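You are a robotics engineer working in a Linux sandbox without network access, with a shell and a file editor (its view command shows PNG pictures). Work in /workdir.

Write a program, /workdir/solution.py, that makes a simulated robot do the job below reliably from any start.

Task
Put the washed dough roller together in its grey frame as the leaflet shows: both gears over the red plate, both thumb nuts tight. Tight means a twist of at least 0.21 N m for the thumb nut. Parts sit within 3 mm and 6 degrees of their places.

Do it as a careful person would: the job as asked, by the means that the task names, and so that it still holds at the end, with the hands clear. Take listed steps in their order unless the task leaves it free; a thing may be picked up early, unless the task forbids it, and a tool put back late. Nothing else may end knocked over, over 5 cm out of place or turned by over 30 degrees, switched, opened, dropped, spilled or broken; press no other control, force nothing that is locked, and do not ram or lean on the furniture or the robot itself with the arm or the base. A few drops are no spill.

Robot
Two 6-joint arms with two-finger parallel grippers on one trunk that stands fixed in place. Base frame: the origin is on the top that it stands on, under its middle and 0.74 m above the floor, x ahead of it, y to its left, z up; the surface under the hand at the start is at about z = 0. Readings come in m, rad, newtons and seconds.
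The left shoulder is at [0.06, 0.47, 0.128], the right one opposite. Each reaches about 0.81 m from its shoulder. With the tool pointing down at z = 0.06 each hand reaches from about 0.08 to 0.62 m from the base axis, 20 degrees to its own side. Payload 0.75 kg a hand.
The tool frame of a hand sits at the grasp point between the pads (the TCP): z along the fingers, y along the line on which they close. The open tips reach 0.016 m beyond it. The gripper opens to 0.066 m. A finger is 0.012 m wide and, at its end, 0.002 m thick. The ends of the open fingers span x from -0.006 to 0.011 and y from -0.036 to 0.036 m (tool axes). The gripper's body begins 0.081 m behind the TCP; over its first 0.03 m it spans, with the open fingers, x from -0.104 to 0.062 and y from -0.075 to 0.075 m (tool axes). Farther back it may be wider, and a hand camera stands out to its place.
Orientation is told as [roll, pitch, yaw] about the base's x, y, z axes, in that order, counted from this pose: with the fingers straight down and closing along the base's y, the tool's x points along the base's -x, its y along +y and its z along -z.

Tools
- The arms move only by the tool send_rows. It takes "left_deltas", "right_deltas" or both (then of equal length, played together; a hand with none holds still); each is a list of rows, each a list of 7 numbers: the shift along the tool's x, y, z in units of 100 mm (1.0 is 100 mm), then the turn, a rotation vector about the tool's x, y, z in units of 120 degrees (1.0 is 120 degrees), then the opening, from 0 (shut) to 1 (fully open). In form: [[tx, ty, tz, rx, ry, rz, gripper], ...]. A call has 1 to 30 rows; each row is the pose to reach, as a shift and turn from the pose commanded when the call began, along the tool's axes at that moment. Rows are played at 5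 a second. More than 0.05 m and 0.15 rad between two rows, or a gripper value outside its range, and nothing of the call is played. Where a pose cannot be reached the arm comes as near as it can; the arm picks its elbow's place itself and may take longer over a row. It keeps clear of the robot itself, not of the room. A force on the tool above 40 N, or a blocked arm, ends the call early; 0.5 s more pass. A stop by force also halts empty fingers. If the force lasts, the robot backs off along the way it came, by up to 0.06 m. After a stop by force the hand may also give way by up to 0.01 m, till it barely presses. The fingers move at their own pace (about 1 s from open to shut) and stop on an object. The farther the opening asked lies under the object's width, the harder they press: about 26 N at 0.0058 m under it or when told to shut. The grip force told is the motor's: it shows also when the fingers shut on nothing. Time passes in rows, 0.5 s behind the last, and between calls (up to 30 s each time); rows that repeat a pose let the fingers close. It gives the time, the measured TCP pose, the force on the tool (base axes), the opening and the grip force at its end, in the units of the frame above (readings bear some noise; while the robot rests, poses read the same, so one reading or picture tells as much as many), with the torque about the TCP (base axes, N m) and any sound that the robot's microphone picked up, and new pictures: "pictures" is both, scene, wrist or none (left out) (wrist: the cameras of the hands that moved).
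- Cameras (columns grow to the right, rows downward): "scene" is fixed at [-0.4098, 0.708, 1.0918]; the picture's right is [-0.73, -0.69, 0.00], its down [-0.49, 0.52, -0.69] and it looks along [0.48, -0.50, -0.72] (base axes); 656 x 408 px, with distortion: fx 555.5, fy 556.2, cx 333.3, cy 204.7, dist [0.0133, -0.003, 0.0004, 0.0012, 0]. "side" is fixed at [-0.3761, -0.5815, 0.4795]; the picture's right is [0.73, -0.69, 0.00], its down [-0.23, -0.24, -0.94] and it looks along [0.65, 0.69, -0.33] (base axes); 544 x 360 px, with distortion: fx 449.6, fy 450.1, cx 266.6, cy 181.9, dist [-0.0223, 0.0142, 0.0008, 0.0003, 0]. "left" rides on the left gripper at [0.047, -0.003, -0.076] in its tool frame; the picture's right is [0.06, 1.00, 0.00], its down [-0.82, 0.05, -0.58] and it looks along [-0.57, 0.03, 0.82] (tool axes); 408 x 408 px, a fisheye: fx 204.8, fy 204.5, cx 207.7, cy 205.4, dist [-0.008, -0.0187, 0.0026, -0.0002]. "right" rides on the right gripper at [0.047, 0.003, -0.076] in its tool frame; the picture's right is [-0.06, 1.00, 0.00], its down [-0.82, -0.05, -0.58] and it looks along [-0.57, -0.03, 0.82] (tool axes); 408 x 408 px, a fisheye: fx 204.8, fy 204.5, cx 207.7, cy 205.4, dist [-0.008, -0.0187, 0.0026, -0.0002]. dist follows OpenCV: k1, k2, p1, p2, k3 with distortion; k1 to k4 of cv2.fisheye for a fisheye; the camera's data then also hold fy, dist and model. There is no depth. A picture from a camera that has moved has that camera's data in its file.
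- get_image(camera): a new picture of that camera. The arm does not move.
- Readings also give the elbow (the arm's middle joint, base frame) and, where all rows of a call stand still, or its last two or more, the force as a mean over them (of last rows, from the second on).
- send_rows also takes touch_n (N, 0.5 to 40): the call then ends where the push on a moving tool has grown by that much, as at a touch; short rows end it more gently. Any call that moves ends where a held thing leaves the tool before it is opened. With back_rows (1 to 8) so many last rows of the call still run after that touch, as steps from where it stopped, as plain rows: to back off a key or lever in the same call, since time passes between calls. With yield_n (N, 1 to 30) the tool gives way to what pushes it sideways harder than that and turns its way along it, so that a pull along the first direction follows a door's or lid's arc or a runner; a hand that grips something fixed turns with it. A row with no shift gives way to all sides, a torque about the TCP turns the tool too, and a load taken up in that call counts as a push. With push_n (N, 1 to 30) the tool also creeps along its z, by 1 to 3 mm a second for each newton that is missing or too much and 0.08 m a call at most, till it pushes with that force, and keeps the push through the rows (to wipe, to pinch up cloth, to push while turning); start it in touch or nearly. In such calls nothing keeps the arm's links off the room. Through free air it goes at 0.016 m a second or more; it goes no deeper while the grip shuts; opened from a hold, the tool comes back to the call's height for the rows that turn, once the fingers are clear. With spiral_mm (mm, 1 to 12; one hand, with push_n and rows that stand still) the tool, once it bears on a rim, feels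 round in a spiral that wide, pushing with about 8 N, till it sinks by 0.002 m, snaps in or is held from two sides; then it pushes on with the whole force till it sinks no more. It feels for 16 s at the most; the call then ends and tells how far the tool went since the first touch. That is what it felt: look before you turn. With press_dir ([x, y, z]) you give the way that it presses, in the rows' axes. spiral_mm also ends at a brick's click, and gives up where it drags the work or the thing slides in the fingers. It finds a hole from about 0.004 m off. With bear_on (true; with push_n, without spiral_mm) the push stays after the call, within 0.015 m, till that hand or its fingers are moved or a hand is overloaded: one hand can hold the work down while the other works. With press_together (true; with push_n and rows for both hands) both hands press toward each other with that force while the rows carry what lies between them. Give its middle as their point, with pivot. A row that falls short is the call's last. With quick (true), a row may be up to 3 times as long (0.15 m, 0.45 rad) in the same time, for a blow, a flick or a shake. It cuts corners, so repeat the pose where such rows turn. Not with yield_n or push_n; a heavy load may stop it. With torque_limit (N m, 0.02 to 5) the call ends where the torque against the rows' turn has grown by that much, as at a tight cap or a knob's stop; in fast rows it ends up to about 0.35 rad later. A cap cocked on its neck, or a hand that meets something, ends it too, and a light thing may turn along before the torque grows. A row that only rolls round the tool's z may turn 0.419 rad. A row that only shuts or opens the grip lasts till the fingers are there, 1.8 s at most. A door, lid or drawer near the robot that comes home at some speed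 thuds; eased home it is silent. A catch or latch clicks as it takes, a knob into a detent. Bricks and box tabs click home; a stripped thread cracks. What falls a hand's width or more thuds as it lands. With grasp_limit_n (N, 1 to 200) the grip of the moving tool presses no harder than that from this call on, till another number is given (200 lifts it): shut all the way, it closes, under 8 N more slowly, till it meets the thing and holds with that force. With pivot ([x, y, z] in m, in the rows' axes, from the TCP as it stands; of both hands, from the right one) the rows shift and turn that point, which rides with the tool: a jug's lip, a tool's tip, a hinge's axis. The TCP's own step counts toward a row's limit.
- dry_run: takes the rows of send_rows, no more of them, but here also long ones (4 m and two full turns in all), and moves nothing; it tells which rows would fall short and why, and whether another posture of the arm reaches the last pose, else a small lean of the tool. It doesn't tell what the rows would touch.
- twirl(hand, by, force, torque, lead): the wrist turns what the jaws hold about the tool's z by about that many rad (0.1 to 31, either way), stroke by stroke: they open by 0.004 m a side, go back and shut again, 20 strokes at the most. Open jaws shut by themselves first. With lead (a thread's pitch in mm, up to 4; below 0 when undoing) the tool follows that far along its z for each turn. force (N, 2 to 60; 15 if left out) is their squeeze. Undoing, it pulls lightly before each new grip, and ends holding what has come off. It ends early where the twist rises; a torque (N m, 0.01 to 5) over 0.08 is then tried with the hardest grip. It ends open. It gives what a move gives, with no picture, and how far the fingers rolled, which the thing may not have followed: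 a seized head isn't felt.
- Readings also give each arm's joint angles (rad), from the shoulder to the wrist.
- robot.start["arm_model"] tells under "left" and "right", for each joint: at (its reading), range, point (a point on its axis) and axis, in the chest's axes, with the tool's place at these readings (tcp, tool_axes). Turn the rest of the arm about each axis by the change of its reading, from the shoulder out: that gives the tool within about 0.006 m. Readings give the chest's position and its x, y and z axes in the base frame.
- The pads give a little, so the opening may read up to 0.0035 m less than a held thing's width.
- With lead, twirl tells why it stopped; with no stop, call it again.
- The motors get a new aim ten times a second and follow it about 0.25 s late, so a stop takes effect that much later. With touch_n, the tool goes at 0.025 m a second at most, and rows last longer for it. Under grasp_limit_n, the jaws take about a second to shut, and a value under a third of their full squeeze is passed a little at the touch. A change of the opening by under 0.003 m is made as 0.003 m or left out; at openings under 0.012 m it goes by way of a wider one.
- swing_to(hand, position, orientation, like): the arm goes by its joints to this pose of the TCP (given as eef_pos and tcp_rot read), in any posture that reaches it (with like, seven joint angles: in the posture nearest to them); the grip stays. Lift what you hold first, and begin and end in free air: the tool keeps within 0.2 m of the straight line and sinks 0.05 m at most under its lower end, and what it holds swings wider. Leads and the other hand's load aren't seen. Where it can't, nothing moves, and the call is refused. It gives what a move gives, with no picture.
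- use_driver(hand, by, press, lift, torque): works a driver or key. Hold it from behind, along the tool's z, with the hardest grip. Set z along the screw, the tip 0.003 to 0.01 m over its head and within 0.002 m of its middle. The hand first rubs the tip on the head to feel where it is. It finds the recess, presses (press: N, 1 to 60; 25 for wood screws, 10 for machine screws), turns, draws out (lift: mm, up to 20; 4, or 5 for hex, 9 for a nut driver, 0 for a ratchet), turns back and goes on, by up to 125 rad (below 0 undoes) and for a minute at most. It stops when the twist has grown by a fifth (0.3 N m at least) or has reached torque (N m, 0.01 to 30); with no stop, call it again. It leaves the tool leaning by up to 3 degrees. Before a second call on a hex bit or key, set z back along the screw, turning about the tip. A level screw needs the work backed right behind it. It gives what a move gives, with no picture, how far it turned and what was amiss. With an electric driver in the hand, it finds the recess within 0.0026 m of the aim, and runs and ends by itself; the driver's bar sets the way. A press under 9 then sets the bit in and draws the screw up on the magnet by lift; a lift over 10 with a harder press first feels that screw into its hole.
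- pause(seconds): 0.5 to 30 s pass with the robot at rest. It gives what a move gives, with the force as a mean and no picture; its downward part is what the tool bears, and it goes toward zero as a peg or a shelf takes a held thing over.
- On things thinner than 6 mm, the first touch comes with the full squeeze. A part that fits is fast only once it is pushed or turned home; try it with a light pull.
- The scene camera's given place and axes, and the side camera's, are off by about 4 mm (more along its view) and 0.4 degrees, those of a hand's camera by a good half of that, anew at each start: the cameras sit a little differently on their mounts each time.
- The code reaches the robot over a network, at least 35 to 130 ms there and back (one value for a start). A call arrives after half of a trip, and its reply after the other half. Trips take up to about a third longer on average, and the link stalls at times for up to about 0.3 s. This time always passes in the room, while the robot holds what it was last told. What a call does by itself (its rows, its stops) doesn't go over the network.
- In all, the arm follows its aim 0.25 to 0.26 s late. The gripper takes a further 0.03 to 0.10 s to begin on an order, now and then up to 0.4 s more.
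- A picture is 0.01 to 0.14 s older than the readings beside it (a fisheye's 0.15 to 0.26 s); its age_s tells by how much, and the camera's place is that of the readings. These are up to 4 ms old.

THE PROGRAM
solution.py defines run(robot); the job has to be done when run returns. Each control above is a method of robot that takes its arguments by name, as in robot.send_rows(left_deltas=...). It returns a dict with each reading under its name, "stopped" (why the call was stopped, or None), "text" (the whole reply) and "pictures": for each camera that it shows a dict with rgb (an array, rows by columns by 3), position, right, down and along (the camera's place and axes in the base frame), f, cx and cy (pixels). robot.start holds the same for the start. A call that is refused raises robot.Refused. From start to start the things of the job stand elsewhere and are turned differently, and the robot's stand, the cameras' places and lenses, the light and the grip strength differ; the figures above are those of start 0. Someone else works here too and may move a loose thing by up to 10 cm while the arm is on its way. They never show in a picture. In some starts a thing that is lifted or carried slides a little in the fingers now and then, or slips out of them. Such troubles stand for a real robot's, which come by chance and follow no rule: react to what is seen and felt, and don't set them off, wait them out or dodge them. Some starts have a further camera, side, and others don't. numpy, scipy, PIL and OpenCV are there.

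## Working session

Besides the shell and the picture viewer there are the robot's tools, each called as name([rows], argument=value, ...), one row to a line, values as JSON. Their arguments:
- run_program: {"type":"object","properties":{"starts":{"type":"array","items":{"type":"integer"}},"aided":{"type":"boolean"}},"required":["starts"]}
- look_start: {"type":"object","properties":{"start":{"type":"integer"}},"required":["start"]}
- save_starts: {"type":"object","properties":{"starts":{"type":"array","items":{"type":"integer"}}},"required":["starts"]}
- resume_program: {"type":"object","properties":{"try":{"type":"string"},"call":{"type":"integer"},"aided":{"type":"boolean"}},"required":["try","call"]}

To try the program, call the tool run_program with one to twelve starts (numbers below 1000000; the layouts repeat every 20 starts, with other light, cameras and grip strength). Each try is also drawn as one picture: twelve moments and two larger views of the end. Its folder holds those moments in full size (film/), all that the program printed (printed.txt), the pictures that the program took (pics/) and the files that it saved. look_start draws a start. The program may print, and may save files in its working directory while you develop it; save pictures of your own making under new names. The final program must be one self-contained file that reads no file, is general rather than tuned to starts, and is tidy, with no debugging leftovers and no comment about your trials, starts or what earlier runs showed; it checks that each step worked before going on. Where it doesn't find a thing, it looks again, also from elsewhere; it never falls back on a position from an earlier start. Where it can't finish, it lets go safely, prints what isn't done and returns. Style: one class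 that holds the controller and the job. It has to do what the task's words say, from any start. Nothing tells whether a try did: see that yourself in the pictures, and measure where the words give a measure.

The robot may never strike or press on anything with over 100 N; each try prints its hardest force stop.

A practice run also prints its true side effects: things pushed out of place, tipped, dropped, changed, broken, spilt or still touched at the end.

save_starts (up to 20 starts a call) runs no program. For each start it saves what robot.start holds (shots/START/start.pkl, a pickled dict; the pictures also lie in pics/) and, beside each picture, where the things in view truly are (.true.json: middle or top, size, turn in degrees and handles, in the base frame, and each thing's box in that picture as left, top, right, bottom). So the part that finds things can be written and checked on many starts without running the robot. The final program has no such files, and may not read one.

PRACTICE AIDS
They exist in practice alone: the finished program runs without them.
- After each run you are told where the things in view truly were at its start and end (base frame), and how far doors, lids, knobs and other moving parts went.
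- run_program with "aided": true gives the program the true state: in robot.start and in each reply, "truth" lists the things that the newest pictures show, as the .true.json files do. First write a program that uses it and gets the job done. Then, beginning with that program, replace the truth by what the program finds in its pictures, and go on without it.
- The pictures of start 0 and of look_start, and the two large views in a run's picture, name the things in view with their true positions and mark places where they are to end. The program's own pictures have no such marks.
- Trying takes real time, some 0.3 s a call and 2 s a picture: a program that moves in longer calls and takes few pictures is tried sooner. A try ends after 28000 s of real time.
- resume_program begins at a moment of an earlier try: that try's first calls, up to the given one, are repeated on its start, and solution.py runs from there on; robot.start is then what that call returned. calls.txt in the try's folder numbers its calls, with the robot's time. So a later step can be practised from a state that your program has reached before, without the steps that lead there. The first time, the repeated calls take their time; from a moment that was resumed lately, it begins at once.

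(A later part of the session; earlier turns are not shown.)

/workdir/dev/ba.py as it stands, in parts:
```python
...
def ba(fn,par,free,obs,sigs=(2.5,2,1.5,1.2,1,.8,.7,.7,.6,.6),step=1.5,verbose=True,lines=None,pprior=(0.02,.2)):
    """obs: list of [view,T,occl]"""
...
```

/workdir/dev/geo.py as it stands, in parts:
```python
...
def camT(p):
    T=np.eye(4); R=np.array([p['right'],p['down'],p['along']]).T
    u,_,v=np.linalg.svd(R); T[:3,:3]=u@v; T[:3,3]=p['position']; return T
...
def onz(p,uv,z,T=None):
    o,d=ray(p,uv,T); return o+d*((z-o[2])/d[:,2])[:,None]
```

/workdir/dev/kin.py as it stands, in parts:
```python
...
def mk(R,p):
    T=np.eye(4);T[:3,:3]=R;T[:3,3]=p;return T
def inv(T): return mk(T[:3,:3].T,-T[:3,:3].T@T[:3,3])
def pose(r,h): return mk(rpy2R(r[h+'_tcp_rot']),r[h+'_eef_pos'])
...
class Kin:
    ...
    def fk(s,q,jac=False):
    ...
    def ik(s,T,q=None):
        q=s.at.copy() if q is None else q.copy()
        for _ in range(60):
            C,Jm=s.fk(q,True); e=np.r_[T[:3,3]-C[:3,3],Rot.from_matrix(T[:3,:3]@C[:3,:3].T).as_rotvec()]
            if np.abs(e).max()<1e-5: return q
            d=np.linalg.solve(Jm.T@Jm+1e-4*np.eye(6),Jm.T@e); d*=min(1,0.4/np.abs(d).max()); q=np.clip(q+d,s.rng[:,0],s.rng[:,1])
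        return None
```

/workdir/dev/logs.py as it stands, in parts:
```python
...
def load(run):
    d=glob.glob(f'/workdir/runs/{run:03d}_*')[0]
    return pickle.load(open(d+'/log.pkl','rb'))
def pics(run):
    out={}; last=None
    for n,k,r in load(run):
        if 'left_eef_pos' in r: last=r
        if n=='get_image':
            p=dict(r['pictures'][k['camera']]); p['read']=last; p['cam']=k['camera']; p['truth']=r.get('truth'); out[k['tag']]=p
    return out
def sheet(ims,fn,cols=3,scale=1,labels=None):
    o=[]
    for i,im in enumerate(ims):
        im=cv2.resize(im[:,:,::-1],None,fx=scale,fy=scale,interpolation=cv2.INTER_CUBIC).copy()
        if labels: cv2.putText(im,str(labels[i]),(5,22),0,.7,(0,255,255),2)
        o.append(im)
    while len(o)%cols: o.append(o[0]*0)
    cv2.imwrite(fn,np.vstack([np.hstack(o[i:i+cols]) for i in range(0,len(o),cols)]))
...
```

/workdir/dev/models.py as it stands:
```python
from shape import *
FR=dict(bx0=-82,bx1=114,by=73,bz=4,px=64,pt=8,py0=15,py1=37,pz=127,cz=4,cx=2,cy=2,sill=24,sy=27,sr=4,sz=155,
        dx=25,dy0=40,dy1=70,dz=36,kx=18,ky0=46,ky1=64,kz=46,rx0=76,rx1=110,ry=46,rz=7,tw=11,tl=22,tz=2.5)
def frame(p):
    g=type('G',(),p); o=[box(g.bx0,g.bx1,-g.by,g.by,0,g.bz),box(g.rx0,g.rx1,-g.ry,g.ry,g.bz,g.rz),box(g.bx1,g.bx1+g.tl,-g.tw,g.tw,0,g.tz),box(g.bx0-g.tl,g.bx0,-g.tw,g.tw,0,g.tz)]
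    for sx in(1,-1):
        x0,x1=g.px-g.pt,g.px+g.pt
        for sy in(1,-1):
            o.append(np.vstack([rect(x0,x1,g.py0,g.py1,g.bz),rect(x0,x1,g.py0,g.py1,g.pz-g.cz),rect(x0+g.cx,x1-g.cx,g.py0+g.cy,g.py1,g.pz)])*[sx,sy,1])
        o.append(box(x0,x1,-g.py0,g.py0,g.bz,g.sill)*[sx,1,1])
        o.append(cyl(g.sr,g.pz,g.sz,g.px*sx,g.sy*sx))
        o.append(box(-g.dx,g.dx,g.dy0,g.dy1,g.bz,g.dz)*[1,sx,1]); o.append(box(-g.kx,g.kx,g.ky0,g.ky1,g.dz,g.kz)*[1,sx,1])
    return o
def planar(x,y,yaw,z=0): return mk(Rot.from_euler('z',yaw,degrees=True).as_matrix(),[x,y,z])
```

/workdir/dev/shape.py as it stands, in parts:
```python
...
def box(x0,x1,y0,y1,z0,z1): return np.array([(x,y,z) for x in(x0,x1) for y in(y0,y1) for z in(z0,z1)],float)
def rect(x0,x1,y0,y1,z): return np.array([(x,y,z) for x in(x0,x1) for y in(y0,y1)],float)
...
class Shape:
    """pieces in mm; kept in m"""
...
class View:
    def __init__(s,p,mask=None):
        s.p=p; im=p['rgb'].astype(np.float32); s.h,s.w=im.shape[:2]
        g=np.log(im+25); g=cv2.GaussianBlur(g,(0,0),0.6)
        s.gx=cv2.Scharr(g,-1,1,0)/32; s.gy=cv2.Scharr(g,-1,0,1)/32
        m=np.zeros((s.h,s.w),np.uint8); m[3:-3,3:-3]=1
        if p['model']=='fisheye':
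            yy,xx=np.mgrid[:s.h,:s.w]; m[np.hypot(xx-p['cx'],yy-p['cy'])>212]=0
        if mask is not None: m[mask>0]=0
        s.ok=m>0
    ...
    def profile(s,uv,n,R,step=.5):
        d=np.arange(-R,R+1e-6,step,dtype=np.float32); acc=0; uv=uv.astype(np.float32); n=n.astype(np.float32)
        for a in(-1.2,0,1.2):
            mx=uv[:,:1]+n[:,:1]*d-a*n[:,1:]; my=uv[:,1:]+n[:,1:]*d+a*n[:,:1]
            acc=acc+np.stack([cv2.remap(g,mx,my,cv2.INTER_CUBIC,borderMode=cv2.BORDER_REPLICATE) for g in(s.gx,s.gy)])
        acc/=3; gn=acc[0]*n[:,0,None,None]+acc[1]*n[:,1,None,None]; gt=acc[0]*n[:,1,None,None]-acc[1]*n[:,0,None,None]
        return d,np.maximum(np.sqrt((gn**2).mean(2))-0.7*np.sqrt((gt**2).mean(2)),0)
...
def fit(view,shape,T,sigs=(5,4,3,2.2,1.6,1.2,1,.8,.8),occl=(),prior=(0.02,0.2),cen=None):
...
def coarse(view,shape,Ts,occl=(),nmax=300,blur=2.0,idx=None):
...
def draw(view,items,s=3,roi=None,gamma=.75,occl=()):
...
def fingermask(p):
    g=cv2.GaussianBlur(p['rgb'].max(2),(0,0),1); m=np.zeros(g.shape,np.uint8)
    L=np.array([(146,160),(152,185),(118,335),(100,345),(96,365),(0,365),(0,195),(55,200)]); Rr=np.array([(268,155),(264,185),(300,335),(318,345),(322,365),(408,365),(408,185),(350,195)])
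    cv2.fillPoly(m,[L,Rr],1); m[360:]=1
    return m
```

View /workdir/v/a.png

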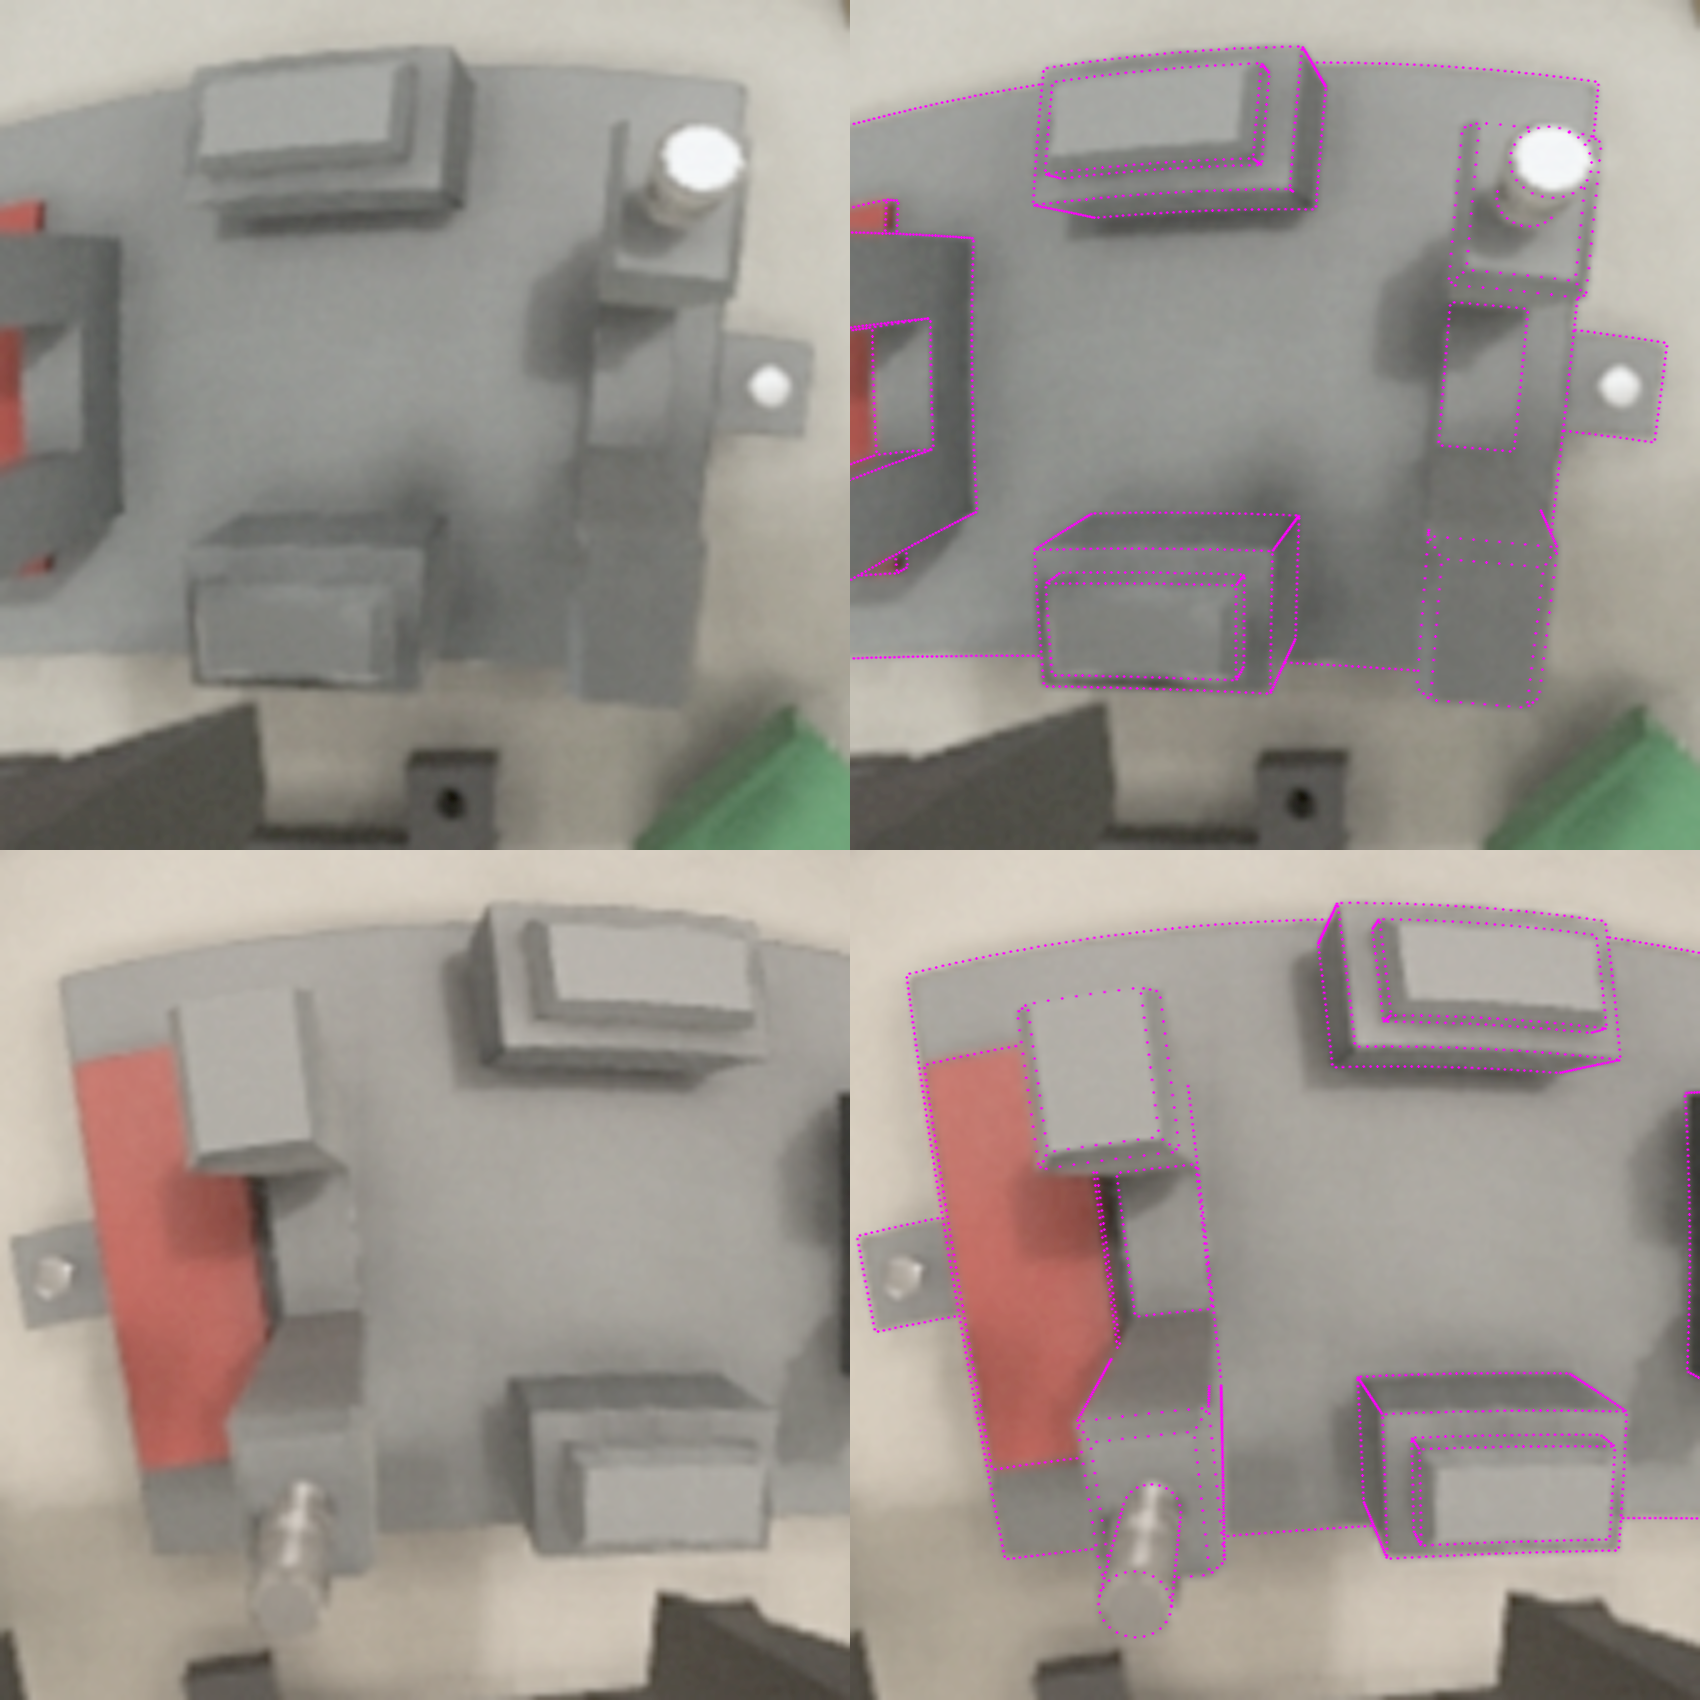

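```bash
cd /workdir/dev; python3 - <<'E'
s=open('shape.py').read()
s=s.replace("g=np.log(im+25); g=cv2.GaussianBlur(g,(0,0),0.6)\n        s.gx=cv2.Scharr(g,-1,1,0)/32; s.gy=cv2.Scharr(g,-1,0,1)/32",
"g=cv2.GaussianBlur(im,(0,0),0.5); s.lum=cv2.GaussianBlur(im.mean(2),(0,0),3)+25\n        s.rx=cv2.Scharr(g,-1,1,0)/32; s.ry=cv2.Scharr(g,-1,0,1)/32; s.gx=s.rx/s.lum[...,None]; s.gy=s.ry/s.lum[...,None]")
s=s.replace("for g in(s.gx,s.gy)])\n        acc/=3;","for g in(s.rx,s.ry)])\n        acc/=3*cv2.remap(s.lum,uv[:,:1].copy(),uv[:,1:].copy(),cv2.INTER_LINEAR,borderMode=cv2.BORDER_REPLICATE)[...,None];")
open('shape.py','w').write(s)
s=open('models.py').read()
s=s.replace("o.append(box(-g.kx,g.kx,g.ky0,g.ky1,g.dz,g.kz)*[1,sx,1])","o.append(np.vstack([box(-g.kx,g.kx,g.ky0,g.ky1,g.dz,g.kz-g.kcz),rect(-g.kx+g.kc,g.kx-g.kc,g.ky0+g.kc,g.ky1-g.kc,g.kz)])*[1,sx,1])")
i=s.index('FR=');j=s.index('def frame')
s=s[:i]+"""FR=dict(bx0=-85,bx1=115,by=75,bz=8,px=65,pt=8,py0=15.5,py1=36,pz=129,cz=4,cx=2,cy=2,sill=30,sy=27,sr=3.8,sz=156.5,
        dx=26,dy0=37,dy1=69,dz=46,kx=20,ky0=43,ky1=63,kz=58,kc=2,kcz=4,rx0=79,rx1=112,ry=50,rz=14,tw=12.5,tl=22,tz=3)
"""+s[j:]
open('models.py','w').write(s)
E
cat > t2.py <<'E'
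from ba import *; from logs import *
P=pics(3); res=pickle.load(open('fr3.pkl','rb')); K=list(res)
obs=[]
for k in K:
    T=res[k].copy(); T[:3,3]*=65/64; T=T@mk(np.eye(3),[0,0,-.004]); obs.append([View(P[k],fingermask(P[k])),T,()])
p=dict(FR)
free=[k for k in p if k not in('px','bz')]
for i in range(3): p=ba(frame,p,free,obs,sigs=(1.5,1.2,1,.8,.7,.7,.6,.6))
pickle.dump({k:o[1] for k,o in zip(K,obs)},open('fr3b.pkl','wb'))
S=Shape(frame(p)); o=dict(zip(K,obs))
ims=[]
for k,roi in(('L11',(80,140,250,310)),('R4',(160,90,330,260))):
    ims+=[draw(o[k][0],[],5,roi,.6),draw(o[k][0],[(S,o[k][1],(255,0,255))],5,roi,.6)]
sheet(ims[:4],'/workdir/v/a.png',2)
# table of parts: triangulated nut vs truth
for k in K:
    C=planar(.277,.018,-90)@inv(o[k][1]); C0=camT(P[k])
    print(k,((C[:3,3]-C0[:3,3])*1e3).round(1),np.degrees(Rot.from_matrix(C[:3,:3]@C0[:3,:3].T).as_rotvec()).round(2))
E
python3 t2.py
cat > t3.py <<'E'
from models import *; from logs import *
S=Shape(frame(FR),2.5); out={}
for s in range(20):
    st=pickle.load(open(f'../shots/{s}/start.pkl','rb')); row=[]
    for c in('scene','side'):
        p=st['pictures'][c]; v=View(p); Ci=inv(camT(p))
        im=p['rgb'].astype(float); red=((im[...,0]>1.9*im[...,1])&(im[...,0]>1.9*im[...,2])&(im[...,0]>70)).astype(np.uint8)
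        n,lab,stt,cen=cv2.connectedComponentsWithStats(red); best=(-1,)
        for i in np.argsort(-stt[1:,4])[:5]+1:
            X=onz(p,cen[i],.013)[0]
            if not(0.1<X[0]<.5 and abs(X[1])<.4): continue
            H=np.array([(X[0]+dx,X[1]+.096+dy,yaw) for dx in np.arange(-.04,.041,.005) for dy in np.arange(-.02,.021,.005) for yaw in np.arange(-110,-69,5)])
            sc=coarse(v,S,np.array([Ci@planar(*h) for h in H]),blur=1.2); j=sc.argmax()
            if sc[j]>best[0]: best=(sc[j],H[j])
        if len(best)>1:
            T,q=fit(v,S,Ci@planar(*best[1]),sigs=(2,1.5,1.2,1,.8,.8),prior=(.01,.1)); F=inv(Ci)@T
            row.append((q,best[1])); print(s,c,round(best[0],3),round(q,2),best[1].round(3),round(np.degrees(np.arctan2(F[1,0],F[0,0])),1),end=' | ')
    print(); out[s]=max(row,key=lambda r:r[0])[1]
pickle.dump(out,open('frames.pkl','wb'))
E
python3 t3.py
```

```text
0.728 bx0=-84.64(0.04) bx1=114.60(0.04) by=74.72(0.03) pt=7.93(0.01) py0=15.57(0.01) py1=35.89(0.02) pz=128.10(0.06) cz=4.03(0.04) cx=1.92(0.02) cy=1.89(0.04) sill=29.45(0.06) sy=26.93(0.02) sr=3.50(0.02) sz=155.76(0.07) dx=25.73(0.02) dy0=37.21(0.03) dy1=68.74(0.03) dz=45.54(0.05) kx=19.90(0.03) ky0=42.92(0.03) ky1=62.83(0.03) kz=58.33(0.06) kc=2.12(0.03) kcz=4.73(0.08) rx0=79.23(0.05) rx1=112.48(0.05) ry=49.81(0.04) rz=12.54(0.05) tw=12.41(0.04) tl=22.84(0.05) tz=1.68(0.07)
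0.728 bx0=-84.64(0.04) bx1=114.60(0.04) by=74.72(0.03) pt=7.92(0.01) py0=15.57(0.01) py1=35.89(0.02) pz=128.10(0.06) cz=4.02(0.04) cx=1.91(0.02) cy=1.90(0.04) sill=29.45(0.06) sy=26.92(0.02) sr=3.44(0.02) sz=155.93(0.07) dx=25.74(0.02) dy0=37.21(0.03) dy1=68.74(0.03) dz=45.56(0.05) kx=19.90(0.03) ky0=42.92(0.03) ky1=62.83(0.03) kz=58.35(0.06) kc=2.12(0.03) kcz=4.73(0.08) rx0=79.23(0.05) rx1=112.50(0.05) ry=49.82(0.04) rz=12.52(0.05) tw=12.41(0.04) tl=22.81(0.05) tz=1.87(0.07)
0.728 bx0=-84.64(0.04) bx1=114.60(0.04) by=74.72(0.03) pt=7.92(0.01) py0=15.57(0.01) py1=35.89(0.02) pz=128.10(0.06) cz=4.01(0.04) cx=1.91(0.02) cy=1.89(0.04) sill=29.46(0.06) sy=26.92(0.02) sr=3.40(0.02) sz=156.03(0.07) dx=25.73(0.02) dy0=37.21(0.03) dy1=68.74(0.03) dz=45.57(0.05) kx=19.90(0.03) ky0=42.92(0.03) ky1=62.83(0.03) kz=58.36(0.06) kc=2.12(0.03) kcz=4.74(0.08) rx0=79.23(0.05) rx1=112.51(0.05) ry=49.82(0.04) rz=12.52(0.05) tw=12.40(0.04) tl=22.78(0.05) tz=1.99(0.07)
R0 [2.4 3.7 1.6] [ 0.28 -2.21 -2.94]
R1 [3.4 3.7 1.2] [ 0.11 -2.16 -2.49]
R3 [3.1 3.5 2.3] [ 1.47 -2.08 -1.94]
R4 [0.6 3.3 3.1] [ 2.41 -1.08 -1.04]
R5 [2.  1.9 2.9] [ 1.53 -0.97 -1.5 ]
R6 [ 2.1 -1.   2.9] [-0.62 -0.45 -1.79]
R7 [ 1.5 -4.6  0.2] [-1.    1.01 -0.73]
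R8 [2.5 0.6 3.1] [ 0.13 -1.68 -2.19]
R9 [1.5 1.1 2.6] [ 0.35 -1.69 -2.37]
R10 [1.1 1.7 2.7] [ 0.39 -1.71 -2.51]
R11 [ 4.  -0.5  3. ] [-1.02 -0.97 -2.13]
R12 [3.8 4.1 0.9] [-0.16 -1.93 -3.  ]
L0 [ 4.4 -3.4 -2.2] [-1.56  0.41  0.98]
L1 [ 2.6 -3.6 -3.2] [-1.43  0.82  1.25]
L2 [ 4.4 -3.  -1.4] [-1.58 -0.06  2.09]
L3 [ 3.3 -3.1 -3.5] [-1.51  0.4   1.16]
L4 [ 4.3 -2.2 -5. ] [-1.69  0.58  0.97]
L5 [ 4.8 -2.1 -3.1] [-1.73  0.05  1.38]
L9 [ 3.  -3.7 -4.8] [-1.36  0.47  1.58]
L11 [ 4.2 -3.5 -3. ] [-1.28  0.65  1.43]
0 scene 0.351 0.75 [ 2.82e-01  1.60e-02 -9.00e+01] -90.4 | 0 side 0.404 0.73 [ 2.61e-01  1.10e-02 -9.00e+01] -90.0 | 
1 scene 0.398 0.76 [ 3.18e-01 -7.40e-02 -9.00e+01] -89.9 | 
2 scene 0.231 0.51 [ 3.11e-01  7.00e-02 -8.50e+01] -87.7 | 2 side 0.313 0.67 [ 3.16e-01  8.50e-02 -9.00e+01] -90.2 | 
3 scene 0.324 0.71 [ 2.24e-01  7.70e-02 -9.00e+01] -90.0 | 3 side 0.332 0.74 [ 2.24e-01  7.00e-02 -9.00e+01] -90.1 | 
4 scene 0.367 0.75 [ 3.39e-01  8.50e-02 -9.00e+01] -89.4 | 4 side 0.375 0.72 [ 3.22e-01  7.70e-02 -9.00e+01] -89.9 | 
5 scene 0.395 0.76 [ 3.22e-01 -7.90e-02 -9.00e+01] -89.9 | 5 side 0.404 0.75 [ 3.13e-01 -7.10e-02 -9.00e+01] -89.6 | 
6 scene 0.364 0.74 [ 3.26e-01  6.40e-02 -9.00e+01] -89.8 | 6 side 0.37 0.72 [ 3.13e-01  6.20e-02 -9.00e+01] -89.9 | 
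7 scene 0.348 0.73 [ 3.24e-01  1.80e-02 -9.00e+01] -89.7 | 7 side 0.216 0.53 [ 3.17e-01  2.30e-02 -9.00e+01] -89.5 | 
8 scene 0.287 0.62 [ 3.17e-01  7.20e-02 -9.00e+01] -90.1 | 8 side 0.371 0.73 [ 3.23e-01  6.90e-02 -9.00e+01] -89.9 | 
9 scene 0.377 0.74 [ 2.81e-01  2.10e-02 -9.00e+01] -90.3 | 9 side 0.371 0.71 [ 2.73e-01  2.00e-02 -9.00e+01] -90.1 | 
10 scene 0.386 0.75 [ 2.65e-01 -8.00e-02 -9.00e+01] -90.6 | 10 side 0.407 0.72 [ 2.68e-01 -7.80e-02 -9.00e+01] -89.6 | 
11 scene 0.333 0.68 [ 3.16e-01  6.60e-02 -9.00e+01] -89.9 | 11 side 0.364 0.72 [ 3.1e-01  6.8e-02 -9.0e+01] -89.8 | 
12 scene 0.354 0.74 [ 3.19e-01  6.80e-02 -9.00e+01] -90.2 | 12 side 0.372 0.7 [ 3.21e-01  7.50e-02 -9.00e+01] -89.4 | 
13 scene 0.225 0.44 [ 3.43e-01  3.60e-02 -7.50e+01] -75.8 | 13 side 0.39 0.72 [ 3.17e-01  2.40e-02 -9.00e+01] -90.1 | 
14 scene 0.364 0.73 [ 3.3e-01  6.9e-02 -9.0e+01] -89.9 | 
15 scene 0.355 0.74 [ 3.3e-01 -3.1e-02 -9.0e+01] -89.7 | 15 side 0.347 0.73 [ 3.2e-01 -2.6e-02 -9.0e+01] -89.6 | 
16 scene 0.353 0.72 [ 2.19e-01  2.70e-02 -9.00e+01] -89.3 | 16 side 0.386 0.72 [ 2.24e-01  2.30e-02 -9.00e+01] -90.0 | 
17 scene 0.38 0.75 [ 2.74e-01 -3.60e-02 -9.00e+01] -90.1 | 
18 scene 0.366 0.74 [ 3.13e-01 -1.90e-02 -9.00e+01] -89.8 | 18 side 0.412 0.72 [ 3.21e-01 -2.40e-02 -9.00e+01] -90.2 | 
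19 scene 0.363 0.74 [ 3.29e-01  2.80e-02 -9.00e+01] -89.7 | 19 side 0.227 0.55 [ 3.14e-01  1.50e-02 -9.00e+01] -90.1 | 
```

View /workdir/v/a.png

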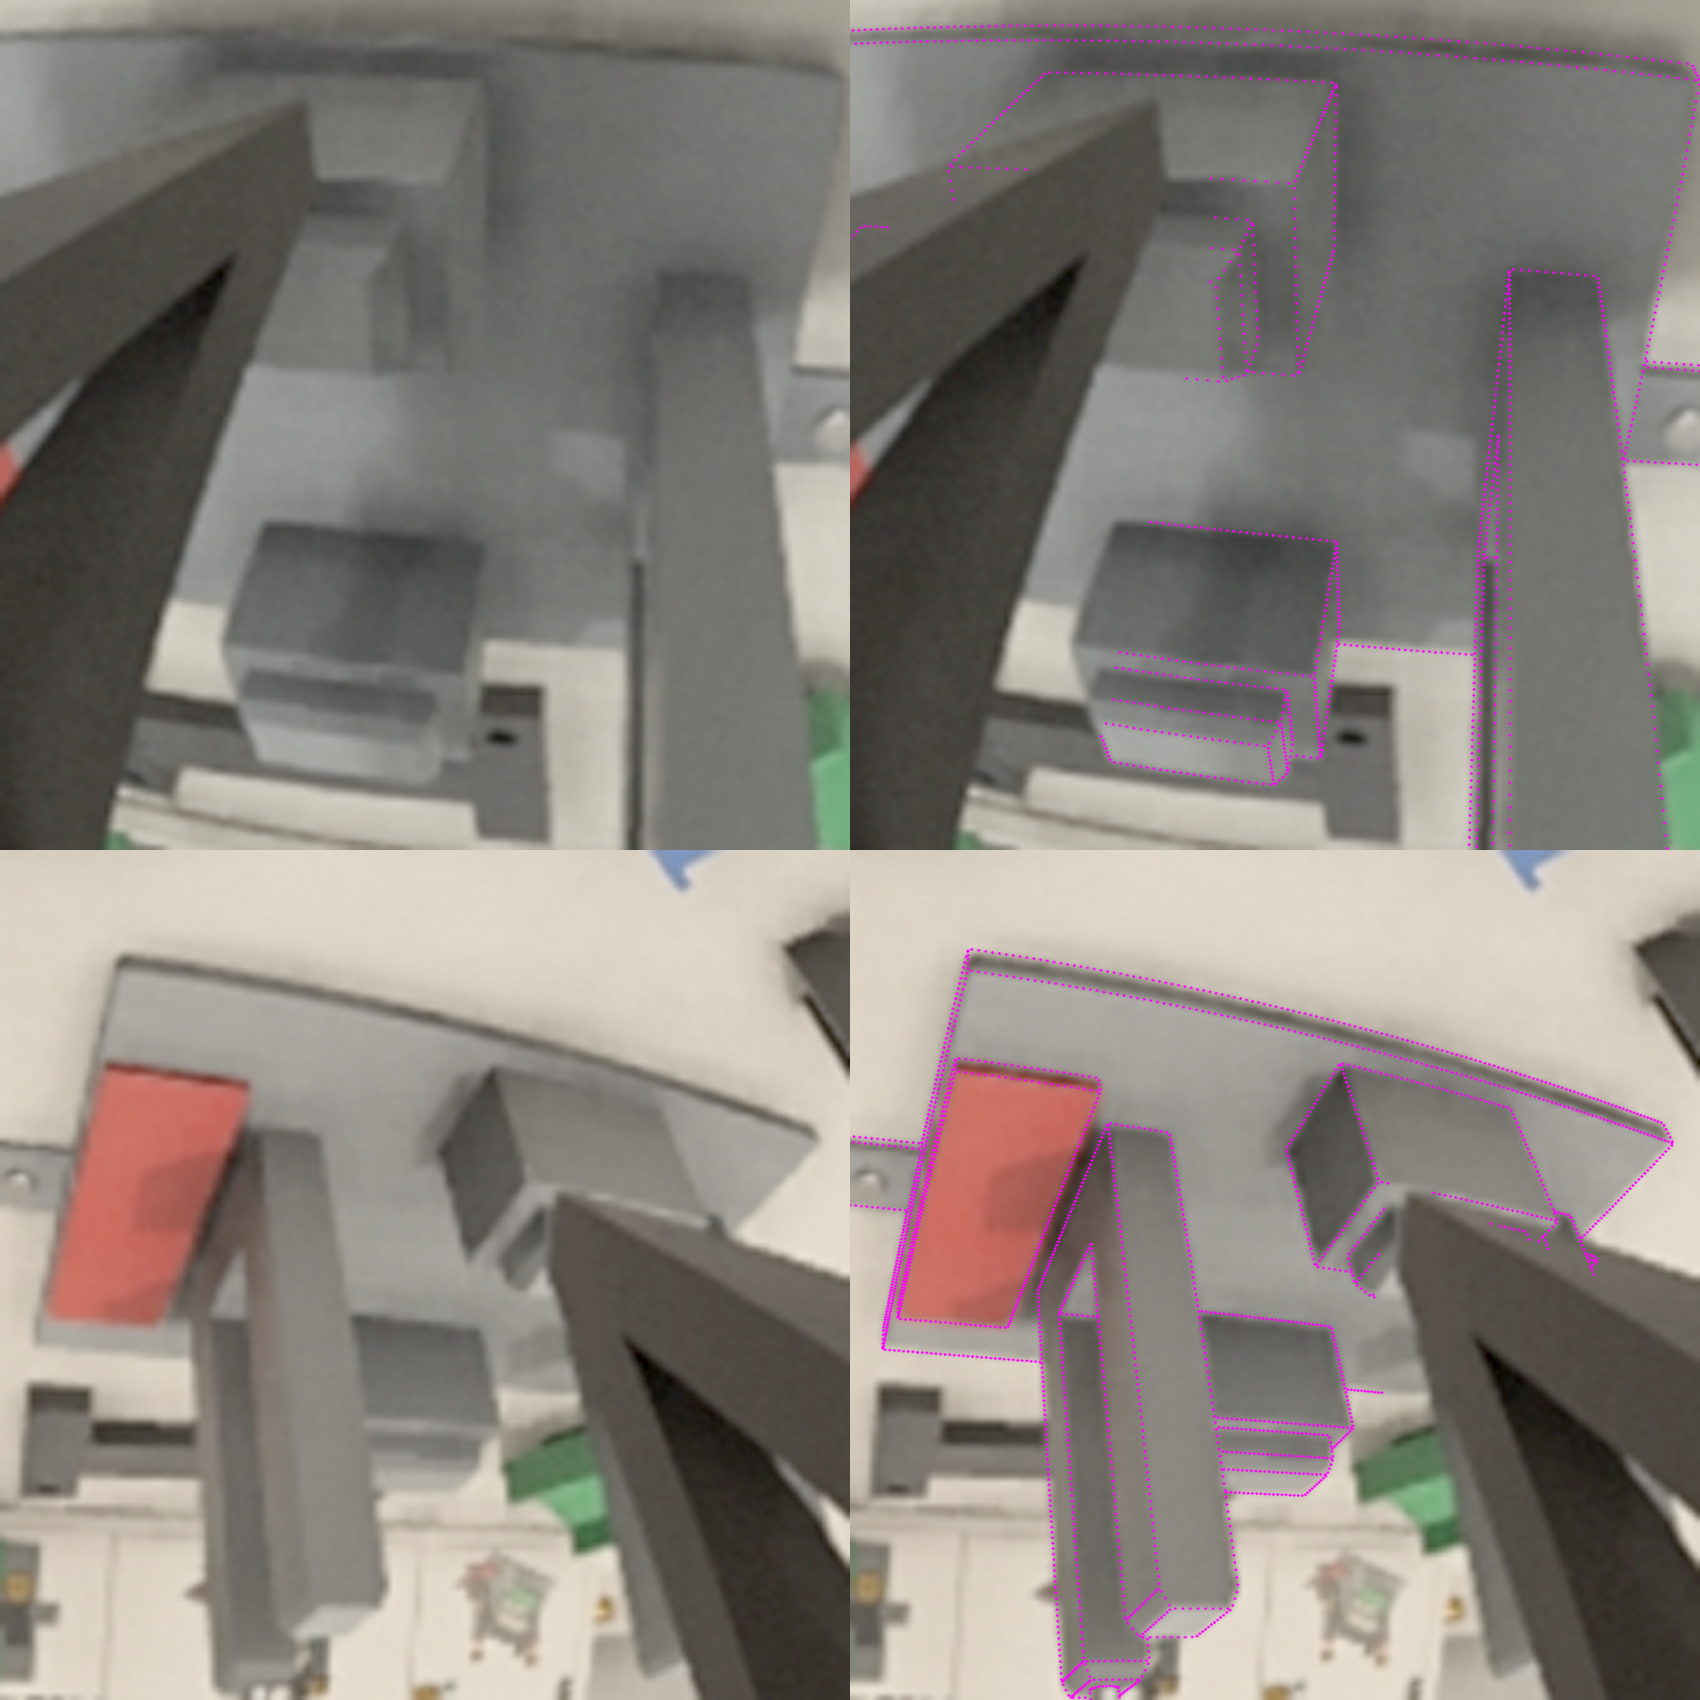

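```bash
cd /workdir/dev; cat > t4.py <<'E'
from models import *; from logs import *; from kin import *
from scipy.optimize import least_squares
np.set_printoptions(suppress=True,linewidth=200,precision=3)
L=load(3); st=L[0][2]; P=pics(3); res=pickle.load(open('fr3b.pkl','rb')); K=list(res)
kin={h:Kin(st,h) for h in('left','right')}
for k in K:
    p=P[k];h=p['cam'];r=p['read']; q=np.array(r[h+'_joint angles'])[J]; T=pose(r,h); Tf=kin[h].fk(q)
    M=inv(T)@camT(p)
    print(k,q,((T[:3,3]-Tf[:3,3])*1e3).round(2),np.degrees(Rot.from_matrix(T[:3,:3]@Tf[:3,:3].T).as_rotvec()).round(2),M[:3,3]*1e3,Rot.from_matrix(M[:3,:3]).as_rotvec())
print()
for n,k,r in L:
    if n=='send_rows' and 'left_deltas' in k and 'out of reach' not in r['text']:
        h='left'; q=np.array(r[h+'_joint angles'])[J]; qc=kin[h].ik(k['cmd'][h],q)
        if qc is not None: print(len(k['left_deltas']),qc,'err mrad',((q-qc)*1e3).round(0),r[h+'_ft_force'],r[h+'_torque'])
E
python3 t4.py | head -62
```

```text
R0 [ 1.086  0.759  0.553 -0.003  1.864  1.086] [ 0.85 -0.4  -0.52] [ 0.05 -0.03 -0.12] [ 47.431   3.173 -75.571] [-0.468 -0.496  1.572]
R1 [ 1.044  0.51   1.042 -0.003  1.62   1.047] [ 0.04 -0.21  0.38] [-0.01  0.01  0.06] [ 47.124   3.047 -75.555] [-0.47  -0.496  1.575]
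R3 [ 1.311  0.286  1.384 -0.258  1.433  1.335] [ 0.44 -0.07  0.07] [ 0.05  0.03 -0.01] [ 47.289   3.014 -75.878] [-0.471 -0.497  1.575]
R4 [ 1.555  0.009  1.958 -0.483  1.051  1.428] [-0.17 -0.14  0.04] [0.07 0.02 0.08] [ 47.153   3.039 -75.831] [-0.47  -0.496  1.574]
R5 [ 1.274 -0.267  2.19  -0.215  0.904  0.592] [ 0.46 -0.34 -0.04] [-0.02 -0.07  0.04] [ 47.347   3.217 -75.846] [-0.47  -0.496  1.575]
R6 [ 0.707 -0.175  2.162  0.428  0.887 -1.094] [ 0.27 -0.58 -0.55] [-0.08  0.08  0.07] [ 47.429   3.231 -75.964] [-0.47  -0.498  1.574]
R7 [ 0.496 -0.082  2.433  1.189  0.744 -1.991] [ 0.29 -0.27 -0.37] [-0.08 -0.02  0.14] [ 47.57    3.492 -75.766] [-0.47  -0.499  1.574]
R8 [ 0.974  0.086  1.609 -0.002  1.429 -0.595] [-0.34 -0.37  0.03] [-0.01  0.03  0.03] [ 47.553   2.881 -75.609] [-0.471 -0.498  1.574]
R9 [ 1.068  0.29   1.335 -0.003  1.506 -0.508] [ 0.16 -0.79 -0.54] [-0.09  0.05 -0.08] [ 47.26    2.923 -75.755] [-0.47  -0.497  1.573]
R10 [ 1.126  0.527  1.011 -0.003  1.625 -0.45 ] [ 0.81 -0.59 -0.37] [-0.07 -0.09 -0.06] [ 47.588   3.025 -75.503] [-0.471 -0.498  1.573]
R11 [ 0.709  0.229  1.524  0.18   1.388 -1.593] [ 0.38 -0.57 -0.06] [-0.06 -0.09  0.02] [ 47.134   3.154 -75.526] [-0.472 -0.498  1.572]
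R12 [0.908 0.771 0.538 0.003 1.866 0.904] [ 0.28 -0.34 -0.37] [-0.03  0.05 -0.04] [ 47.635   2.948 -75.622] [-0.469 -0.496  1.573]
L0 [1.    0.365 1.253 0.    1.539 0.998] [-0.19 -0.18 -0.61] [ 0.05  0.08 -0.04] [ 46.685  -3.017 -76.833] [-0.49  -0.46   1.458]
L1 [ 1.285 -0.216  2.145 -0.204  0.92   0.593] [ 0.38 -0.31  0.46] [-0.08 -0.02  0.15] [ 46.939  -2.645 -76.519] [-0.489 -0.46   1.458]
L2 [ 0.757 -0.112  2.096  0.403  0.894 -1.028] [ 0.2  -0.69  0.03] [-0.04 -0.02  0.01] [ 47.036  -2.868 -76.27 ] [-0.488 -0.46   1.458]
L3 [ 1.016  0.192  1.48  -0.002  1.475 -0.555] [-0.   -0.62 -0.28] [-0.11  0.05  0.09] [ 46.835  -2.67  -76.755] [-0.489 -0.46   1.459]
L4 [ 1.096  0.421  1.162 -0.002  1.574 -0.475] [ 0.15 -0.18 -0.49] [0.   0.1  0.08] [ 46.485  -3.056 -76.837] [-0.489 -0.46   1.459]
L5 [ 0.766  0.328  1.396  0.171  1.433 -1.527] [-0.27 -0.23 -0.47] [ 0.17  0.05 -0.01] [ 46.598  -2.887 -76.764] [-0.491 -0.462  1.458]
L9 [ 1.166 -0.023  2.005 -0.002  1.164 -0.162] [ 0.42 -0.04 -0.14] [ 0.07 -0.04  0.01] [ 46.798  -2.98  -76.573] [-0.489 -0.461  1.457]
L11 [1.253 0.279 1.663 0.    1.204 1.25 ] [-0.12  0.32 -0.74] [0.15 0.08 0.02] [ 46.646  -2.957 -76.529] [-0.49  -0.46   1.458]

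1 [ 0.074 -0.266  1.613  0.     1.795  0.074] err mrad [ 1. 20.  1. -2.  3. -1.] [10.9, -1.8, 8.7] [0.09, 0.31, 0.04]
13 [1.002 0.359 1.107 0.001 1.677 1.002] err mrad [-4.  4. 19.  1. -7. -7.] [-10.2, 15.1, -9.3] [-0.32, -0.09, -0.09]
4 [1.002 0.353 1.249 0.001 1.54  1.002] err mrad [-2. 12.  4. -1. -1. -4.] [5.3, -7.7, 5.6] [0.25, 0.26, -0.02]
2 [1.002 0.359 1.107 0.001 1.677 1.002] err mrad [ -2.   8.  29.  -1. -12.  -4.] [-6.7, 12.3, -9.1] [-0.3, -0.12, -0.02]
8 [ 1.28  -0.272  1.928 -0.176  1.182  0.536] err mrad [-6. 21.  1.  5.  8.  2.] [4.0, -10.3, 5.8] [0.28, 0.19, 0.07]
5 [ 1.28  -0.212  2.145 -0.207  0.91   0.596] err mrad [ 5. -4.  0.  3. 10. -3.] [-0.1, -1.4, 6.4] [0.29, 0.13, 0.08]
3 [ 1.28  -0.272  1.928 -0.176  1.182  0.536] err mrad [ 1. 21. 13. -0.  5.  2.] [-0.5, -0.7, -9.0] [-0.21, -0.13, -0.02]
7 [ 0.764 -0.188  1.868  0.337  1.171 -0.895] err mrad [ 0. -0. 19. -5. -7.  3.] [-9.6, 6.6, -7.3] [-0.15, -0.32, 0.1]
5 [ 0.764 -0.109  2.098  0.405  0.883 -1.025] err mrad [-7. -3. -2. -2. 11. -3.] [-2.7, -0.1, 2.4] [-0.15, -0.14, 0.19]
3 [ 0.764 -0.188  1.868  0.337  1.171 -0.895] err mrad [ 0. 31. 12. -2. -3. -0.] [-0.4, 1.6, -8.5] [-0.15, -0.15, 0.07]
4 [ 1.018  0.186  1.358 -0.     1.598 -0.553] err mrad [-4. -1. 19.  2. -6. -6.] [-7.6, 13.1, -8.0] [-0.26, -0.09, -0.05]
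4 [ 1.018  0.192  1.484 -0.     1.466 -0.553] err mrad [-2.  0. -4. -2.  9. -2.] [2.8, -3.2, 7.1] [0.28, 0.21, -0.03]
2 [ 1.018  0.186  1.358 -0.     1.598 -0.553] err mrad [-2.  6. 21. -2. -6.  0.] [-6.4, 10.6, -7.8] [-0.31, -0.08, 0.05]
3 [ 1.096  0.425  1.002 -0.     1.715 -0.476] err mrad [ -5.  -6.  36.  -2. -13.  -4.] [-9.6, 18.0, -8.1] [-0.28, -0.09, -0.03]
4 [ 1.096  0.413  1.155 -0.     1.574 -0.476] err mrad [ 0.  8.  7. -2.  0.  1.] [4.3, -8.1, 5.4] [0.29, 0.2, -0.04]
2 [ 1.096  0.425  1.002 -0.     1.715 -0.476] err mrad [ -2.  -3.  35.  -2. -15.   3.] [-9.4, 18.6, -9.2] [-0.31, -0.07, 0.0]
6 [ 0.764  0.29   1.221  0.174  1.619 -1.497] err mrad [  6.  43. -15.  -5.   1.  10.] [12.9, -13.9, 3.9] [-0.12, -0.21, 0.03]
5 [ 0.764  0.298  1.409  0.175  1.425 -1.531] err mrad [  2.  30. -13.  -4.   8.   4.] [8.7, -8.9, 5.1] [0.24, 0.21, -0.04]
3 [ 0.764  0.29   1.221  0.174  1.619 -1.497] err mrad [ 2. 40. 13. -3. -5. -0.] [-2.7, 2.3, -7.7] [-0.2, -0.23, 0.05]
21 [ 0.959 -0.378  1.98   0.001  1.54   1.203] err mrad [-4. 24. -6.  1. -1. -9.] [6.6, -8.6, 3.9] [-0.24, -0.27, -0.06]
6 [ 0.959 -0.292  2.284  0.001  1.149  1.203] err mrad [-4. -3.  2.  2.  5. -7.] [0.4, -1.5, 6.6] [0.32, 0.1, -0.02]
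4 [ 0.959 -0.378  1.98   0.001  1.54   1.203] err mrad [ 4. 15. 20.  1. -4.  3.] [1.0, 0.8, -8.1] [-0.27, -0.11, -0.02]
3 [ 0.735 -0.249  1.866  0.001  1.525  0.979] err mrad [ 9. -8. 22. -1.  6.  7.] [-7.5, 6.3, -5.8] [0.16, 0.24, 0.06]
6 [ 0.735 -0.162  2.159  0.001  1.145  0.978] err mrad [-4. -7.  3. -1.  7. -4.] [1.3, -1.8, 6.7] [0.22, 0.28, 0.03]
4 [ 0.735 -0.249  1.866  0.001  1.525  0.979] err mrad [-4. 20. 21. -1. -5. -5.] [0.8, 1.4, -7.2] [-0.2, -0.16, 0.01]
14 [ 1.037 -0.34   1.947 -0.     1.535 -0.29 ] err mrad [-4. 22. -4. -2. -1.  6.] [6.0, -8.4, 3.6] [-0.26, -0.08, 0.04]
6 [ 1.037 -0.253  2.248 -0.     1.146 -0.29 ] err mrad [ 0.  2. -0. -2.  1.  2.] [-0.6, -3.9, 6.1] [0.32, 0.28, 0.04]
4 [ 1.037 -0.34   1.947 -0.     1.535 -0.29 ] err mrad [  1.  19.  27.  -3. -13.   2.] [0.8, 0.8, -7.9] [-0.27, -0.11, -0.06]
3 [ 1.162 -0.105  1.719 -0.     1.528 -0.166] err mrad [-1. -5. 19. -2.  1.  2.] [-3.1, 10.9, -7.8] [-0.23, -0.08, -0.03]
6 [ 1.162 -0.024  2.005 -0.     1.161 -0.165] err mrad [ 4.  1. -0. -2.  3.  3.] [0.9, -2.8, 6.4] [0.26, 0.17, -0.02]
4 [ 1.162 -0.105  1.719 -0.     1.528 -0.166] err mrad [  2.  25.  26.  -3. -11.   4.] [0.7, 0.4, -8.1] [-0.3, -0.08, -0.05]
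12 [ 1.195 -0.015  1.616  0.001  1.54   1.194] err mrad [ 1.  3. 11. -1.  1. -4.] [-3.9, 12.3, -7.6] [-0.2, 0.0, -0.03]
7 [1.195 0.103 1.956 0.001 1.083 1.194] err mrad [  4.   9. -10.  -3.   3.   0.] [1.1, -3.6, 5.4] [0.32, 0.15, 0.05]
5 [ 1.195 -0.015  1.616  0.001  1.54   1.194] err mrad [-3. 31. 16. -1. -4. -4.] [-1.9, 0.7, -7.5] [-0.23, -0.18, 0.02]
3 [1.252 0.194 1.348 0.001 1.6   1.252] err mrad [-8.  0. 19. -1.  0. -9.] [-4.6, 15.1, -7.4] [-0.26, -0.14, -0.04]
7 [1.252 0.271 1.681 0.001 1.19  1.251] err mrad [  1.   8. -18.  -1.  14.  -1.] [1.7, -2.9, 6.5] [0.33, 0.05, -0.03]
5 [1.252 0.194 1.348 0.001 1.6   1.252] err mrad [ 3. 36. 20. -1. -8.  1.] [0.0, 2.5, -7.9] [-0.27, -0.13, 0.05]
9 [0.726 0.458 0.95  0.001 1.735 0.726] err mrad [  4.  -8.  41.  -3. -14.   2.] [-15.7, 14.4, -9.4] [-0.19, -0.28, 0.0]
7 [0.726 0.482 1.346 0.001 1.313 0.726] err mrad [-2. -2. 15. -3. -2. -3.] [2.9, -4.1, 4.7] [0.31, 0.2, 0.01]
5 [0.726 0.458 0.95  0.001 1.735 0.726] err mrad [-3. 25. 10. -3.  0. -2.] [-9.6, 9.6, -9.0] [-0.12, -0.26, 0.01]
6 [0.896 1.003 0.33  0.001 1.809 0.895] err mrad [ -72. -303.  644.   -1. -294.  -75.] [18.1, -18.9, 2.8] [0.29, 0.21, -0.03]
```

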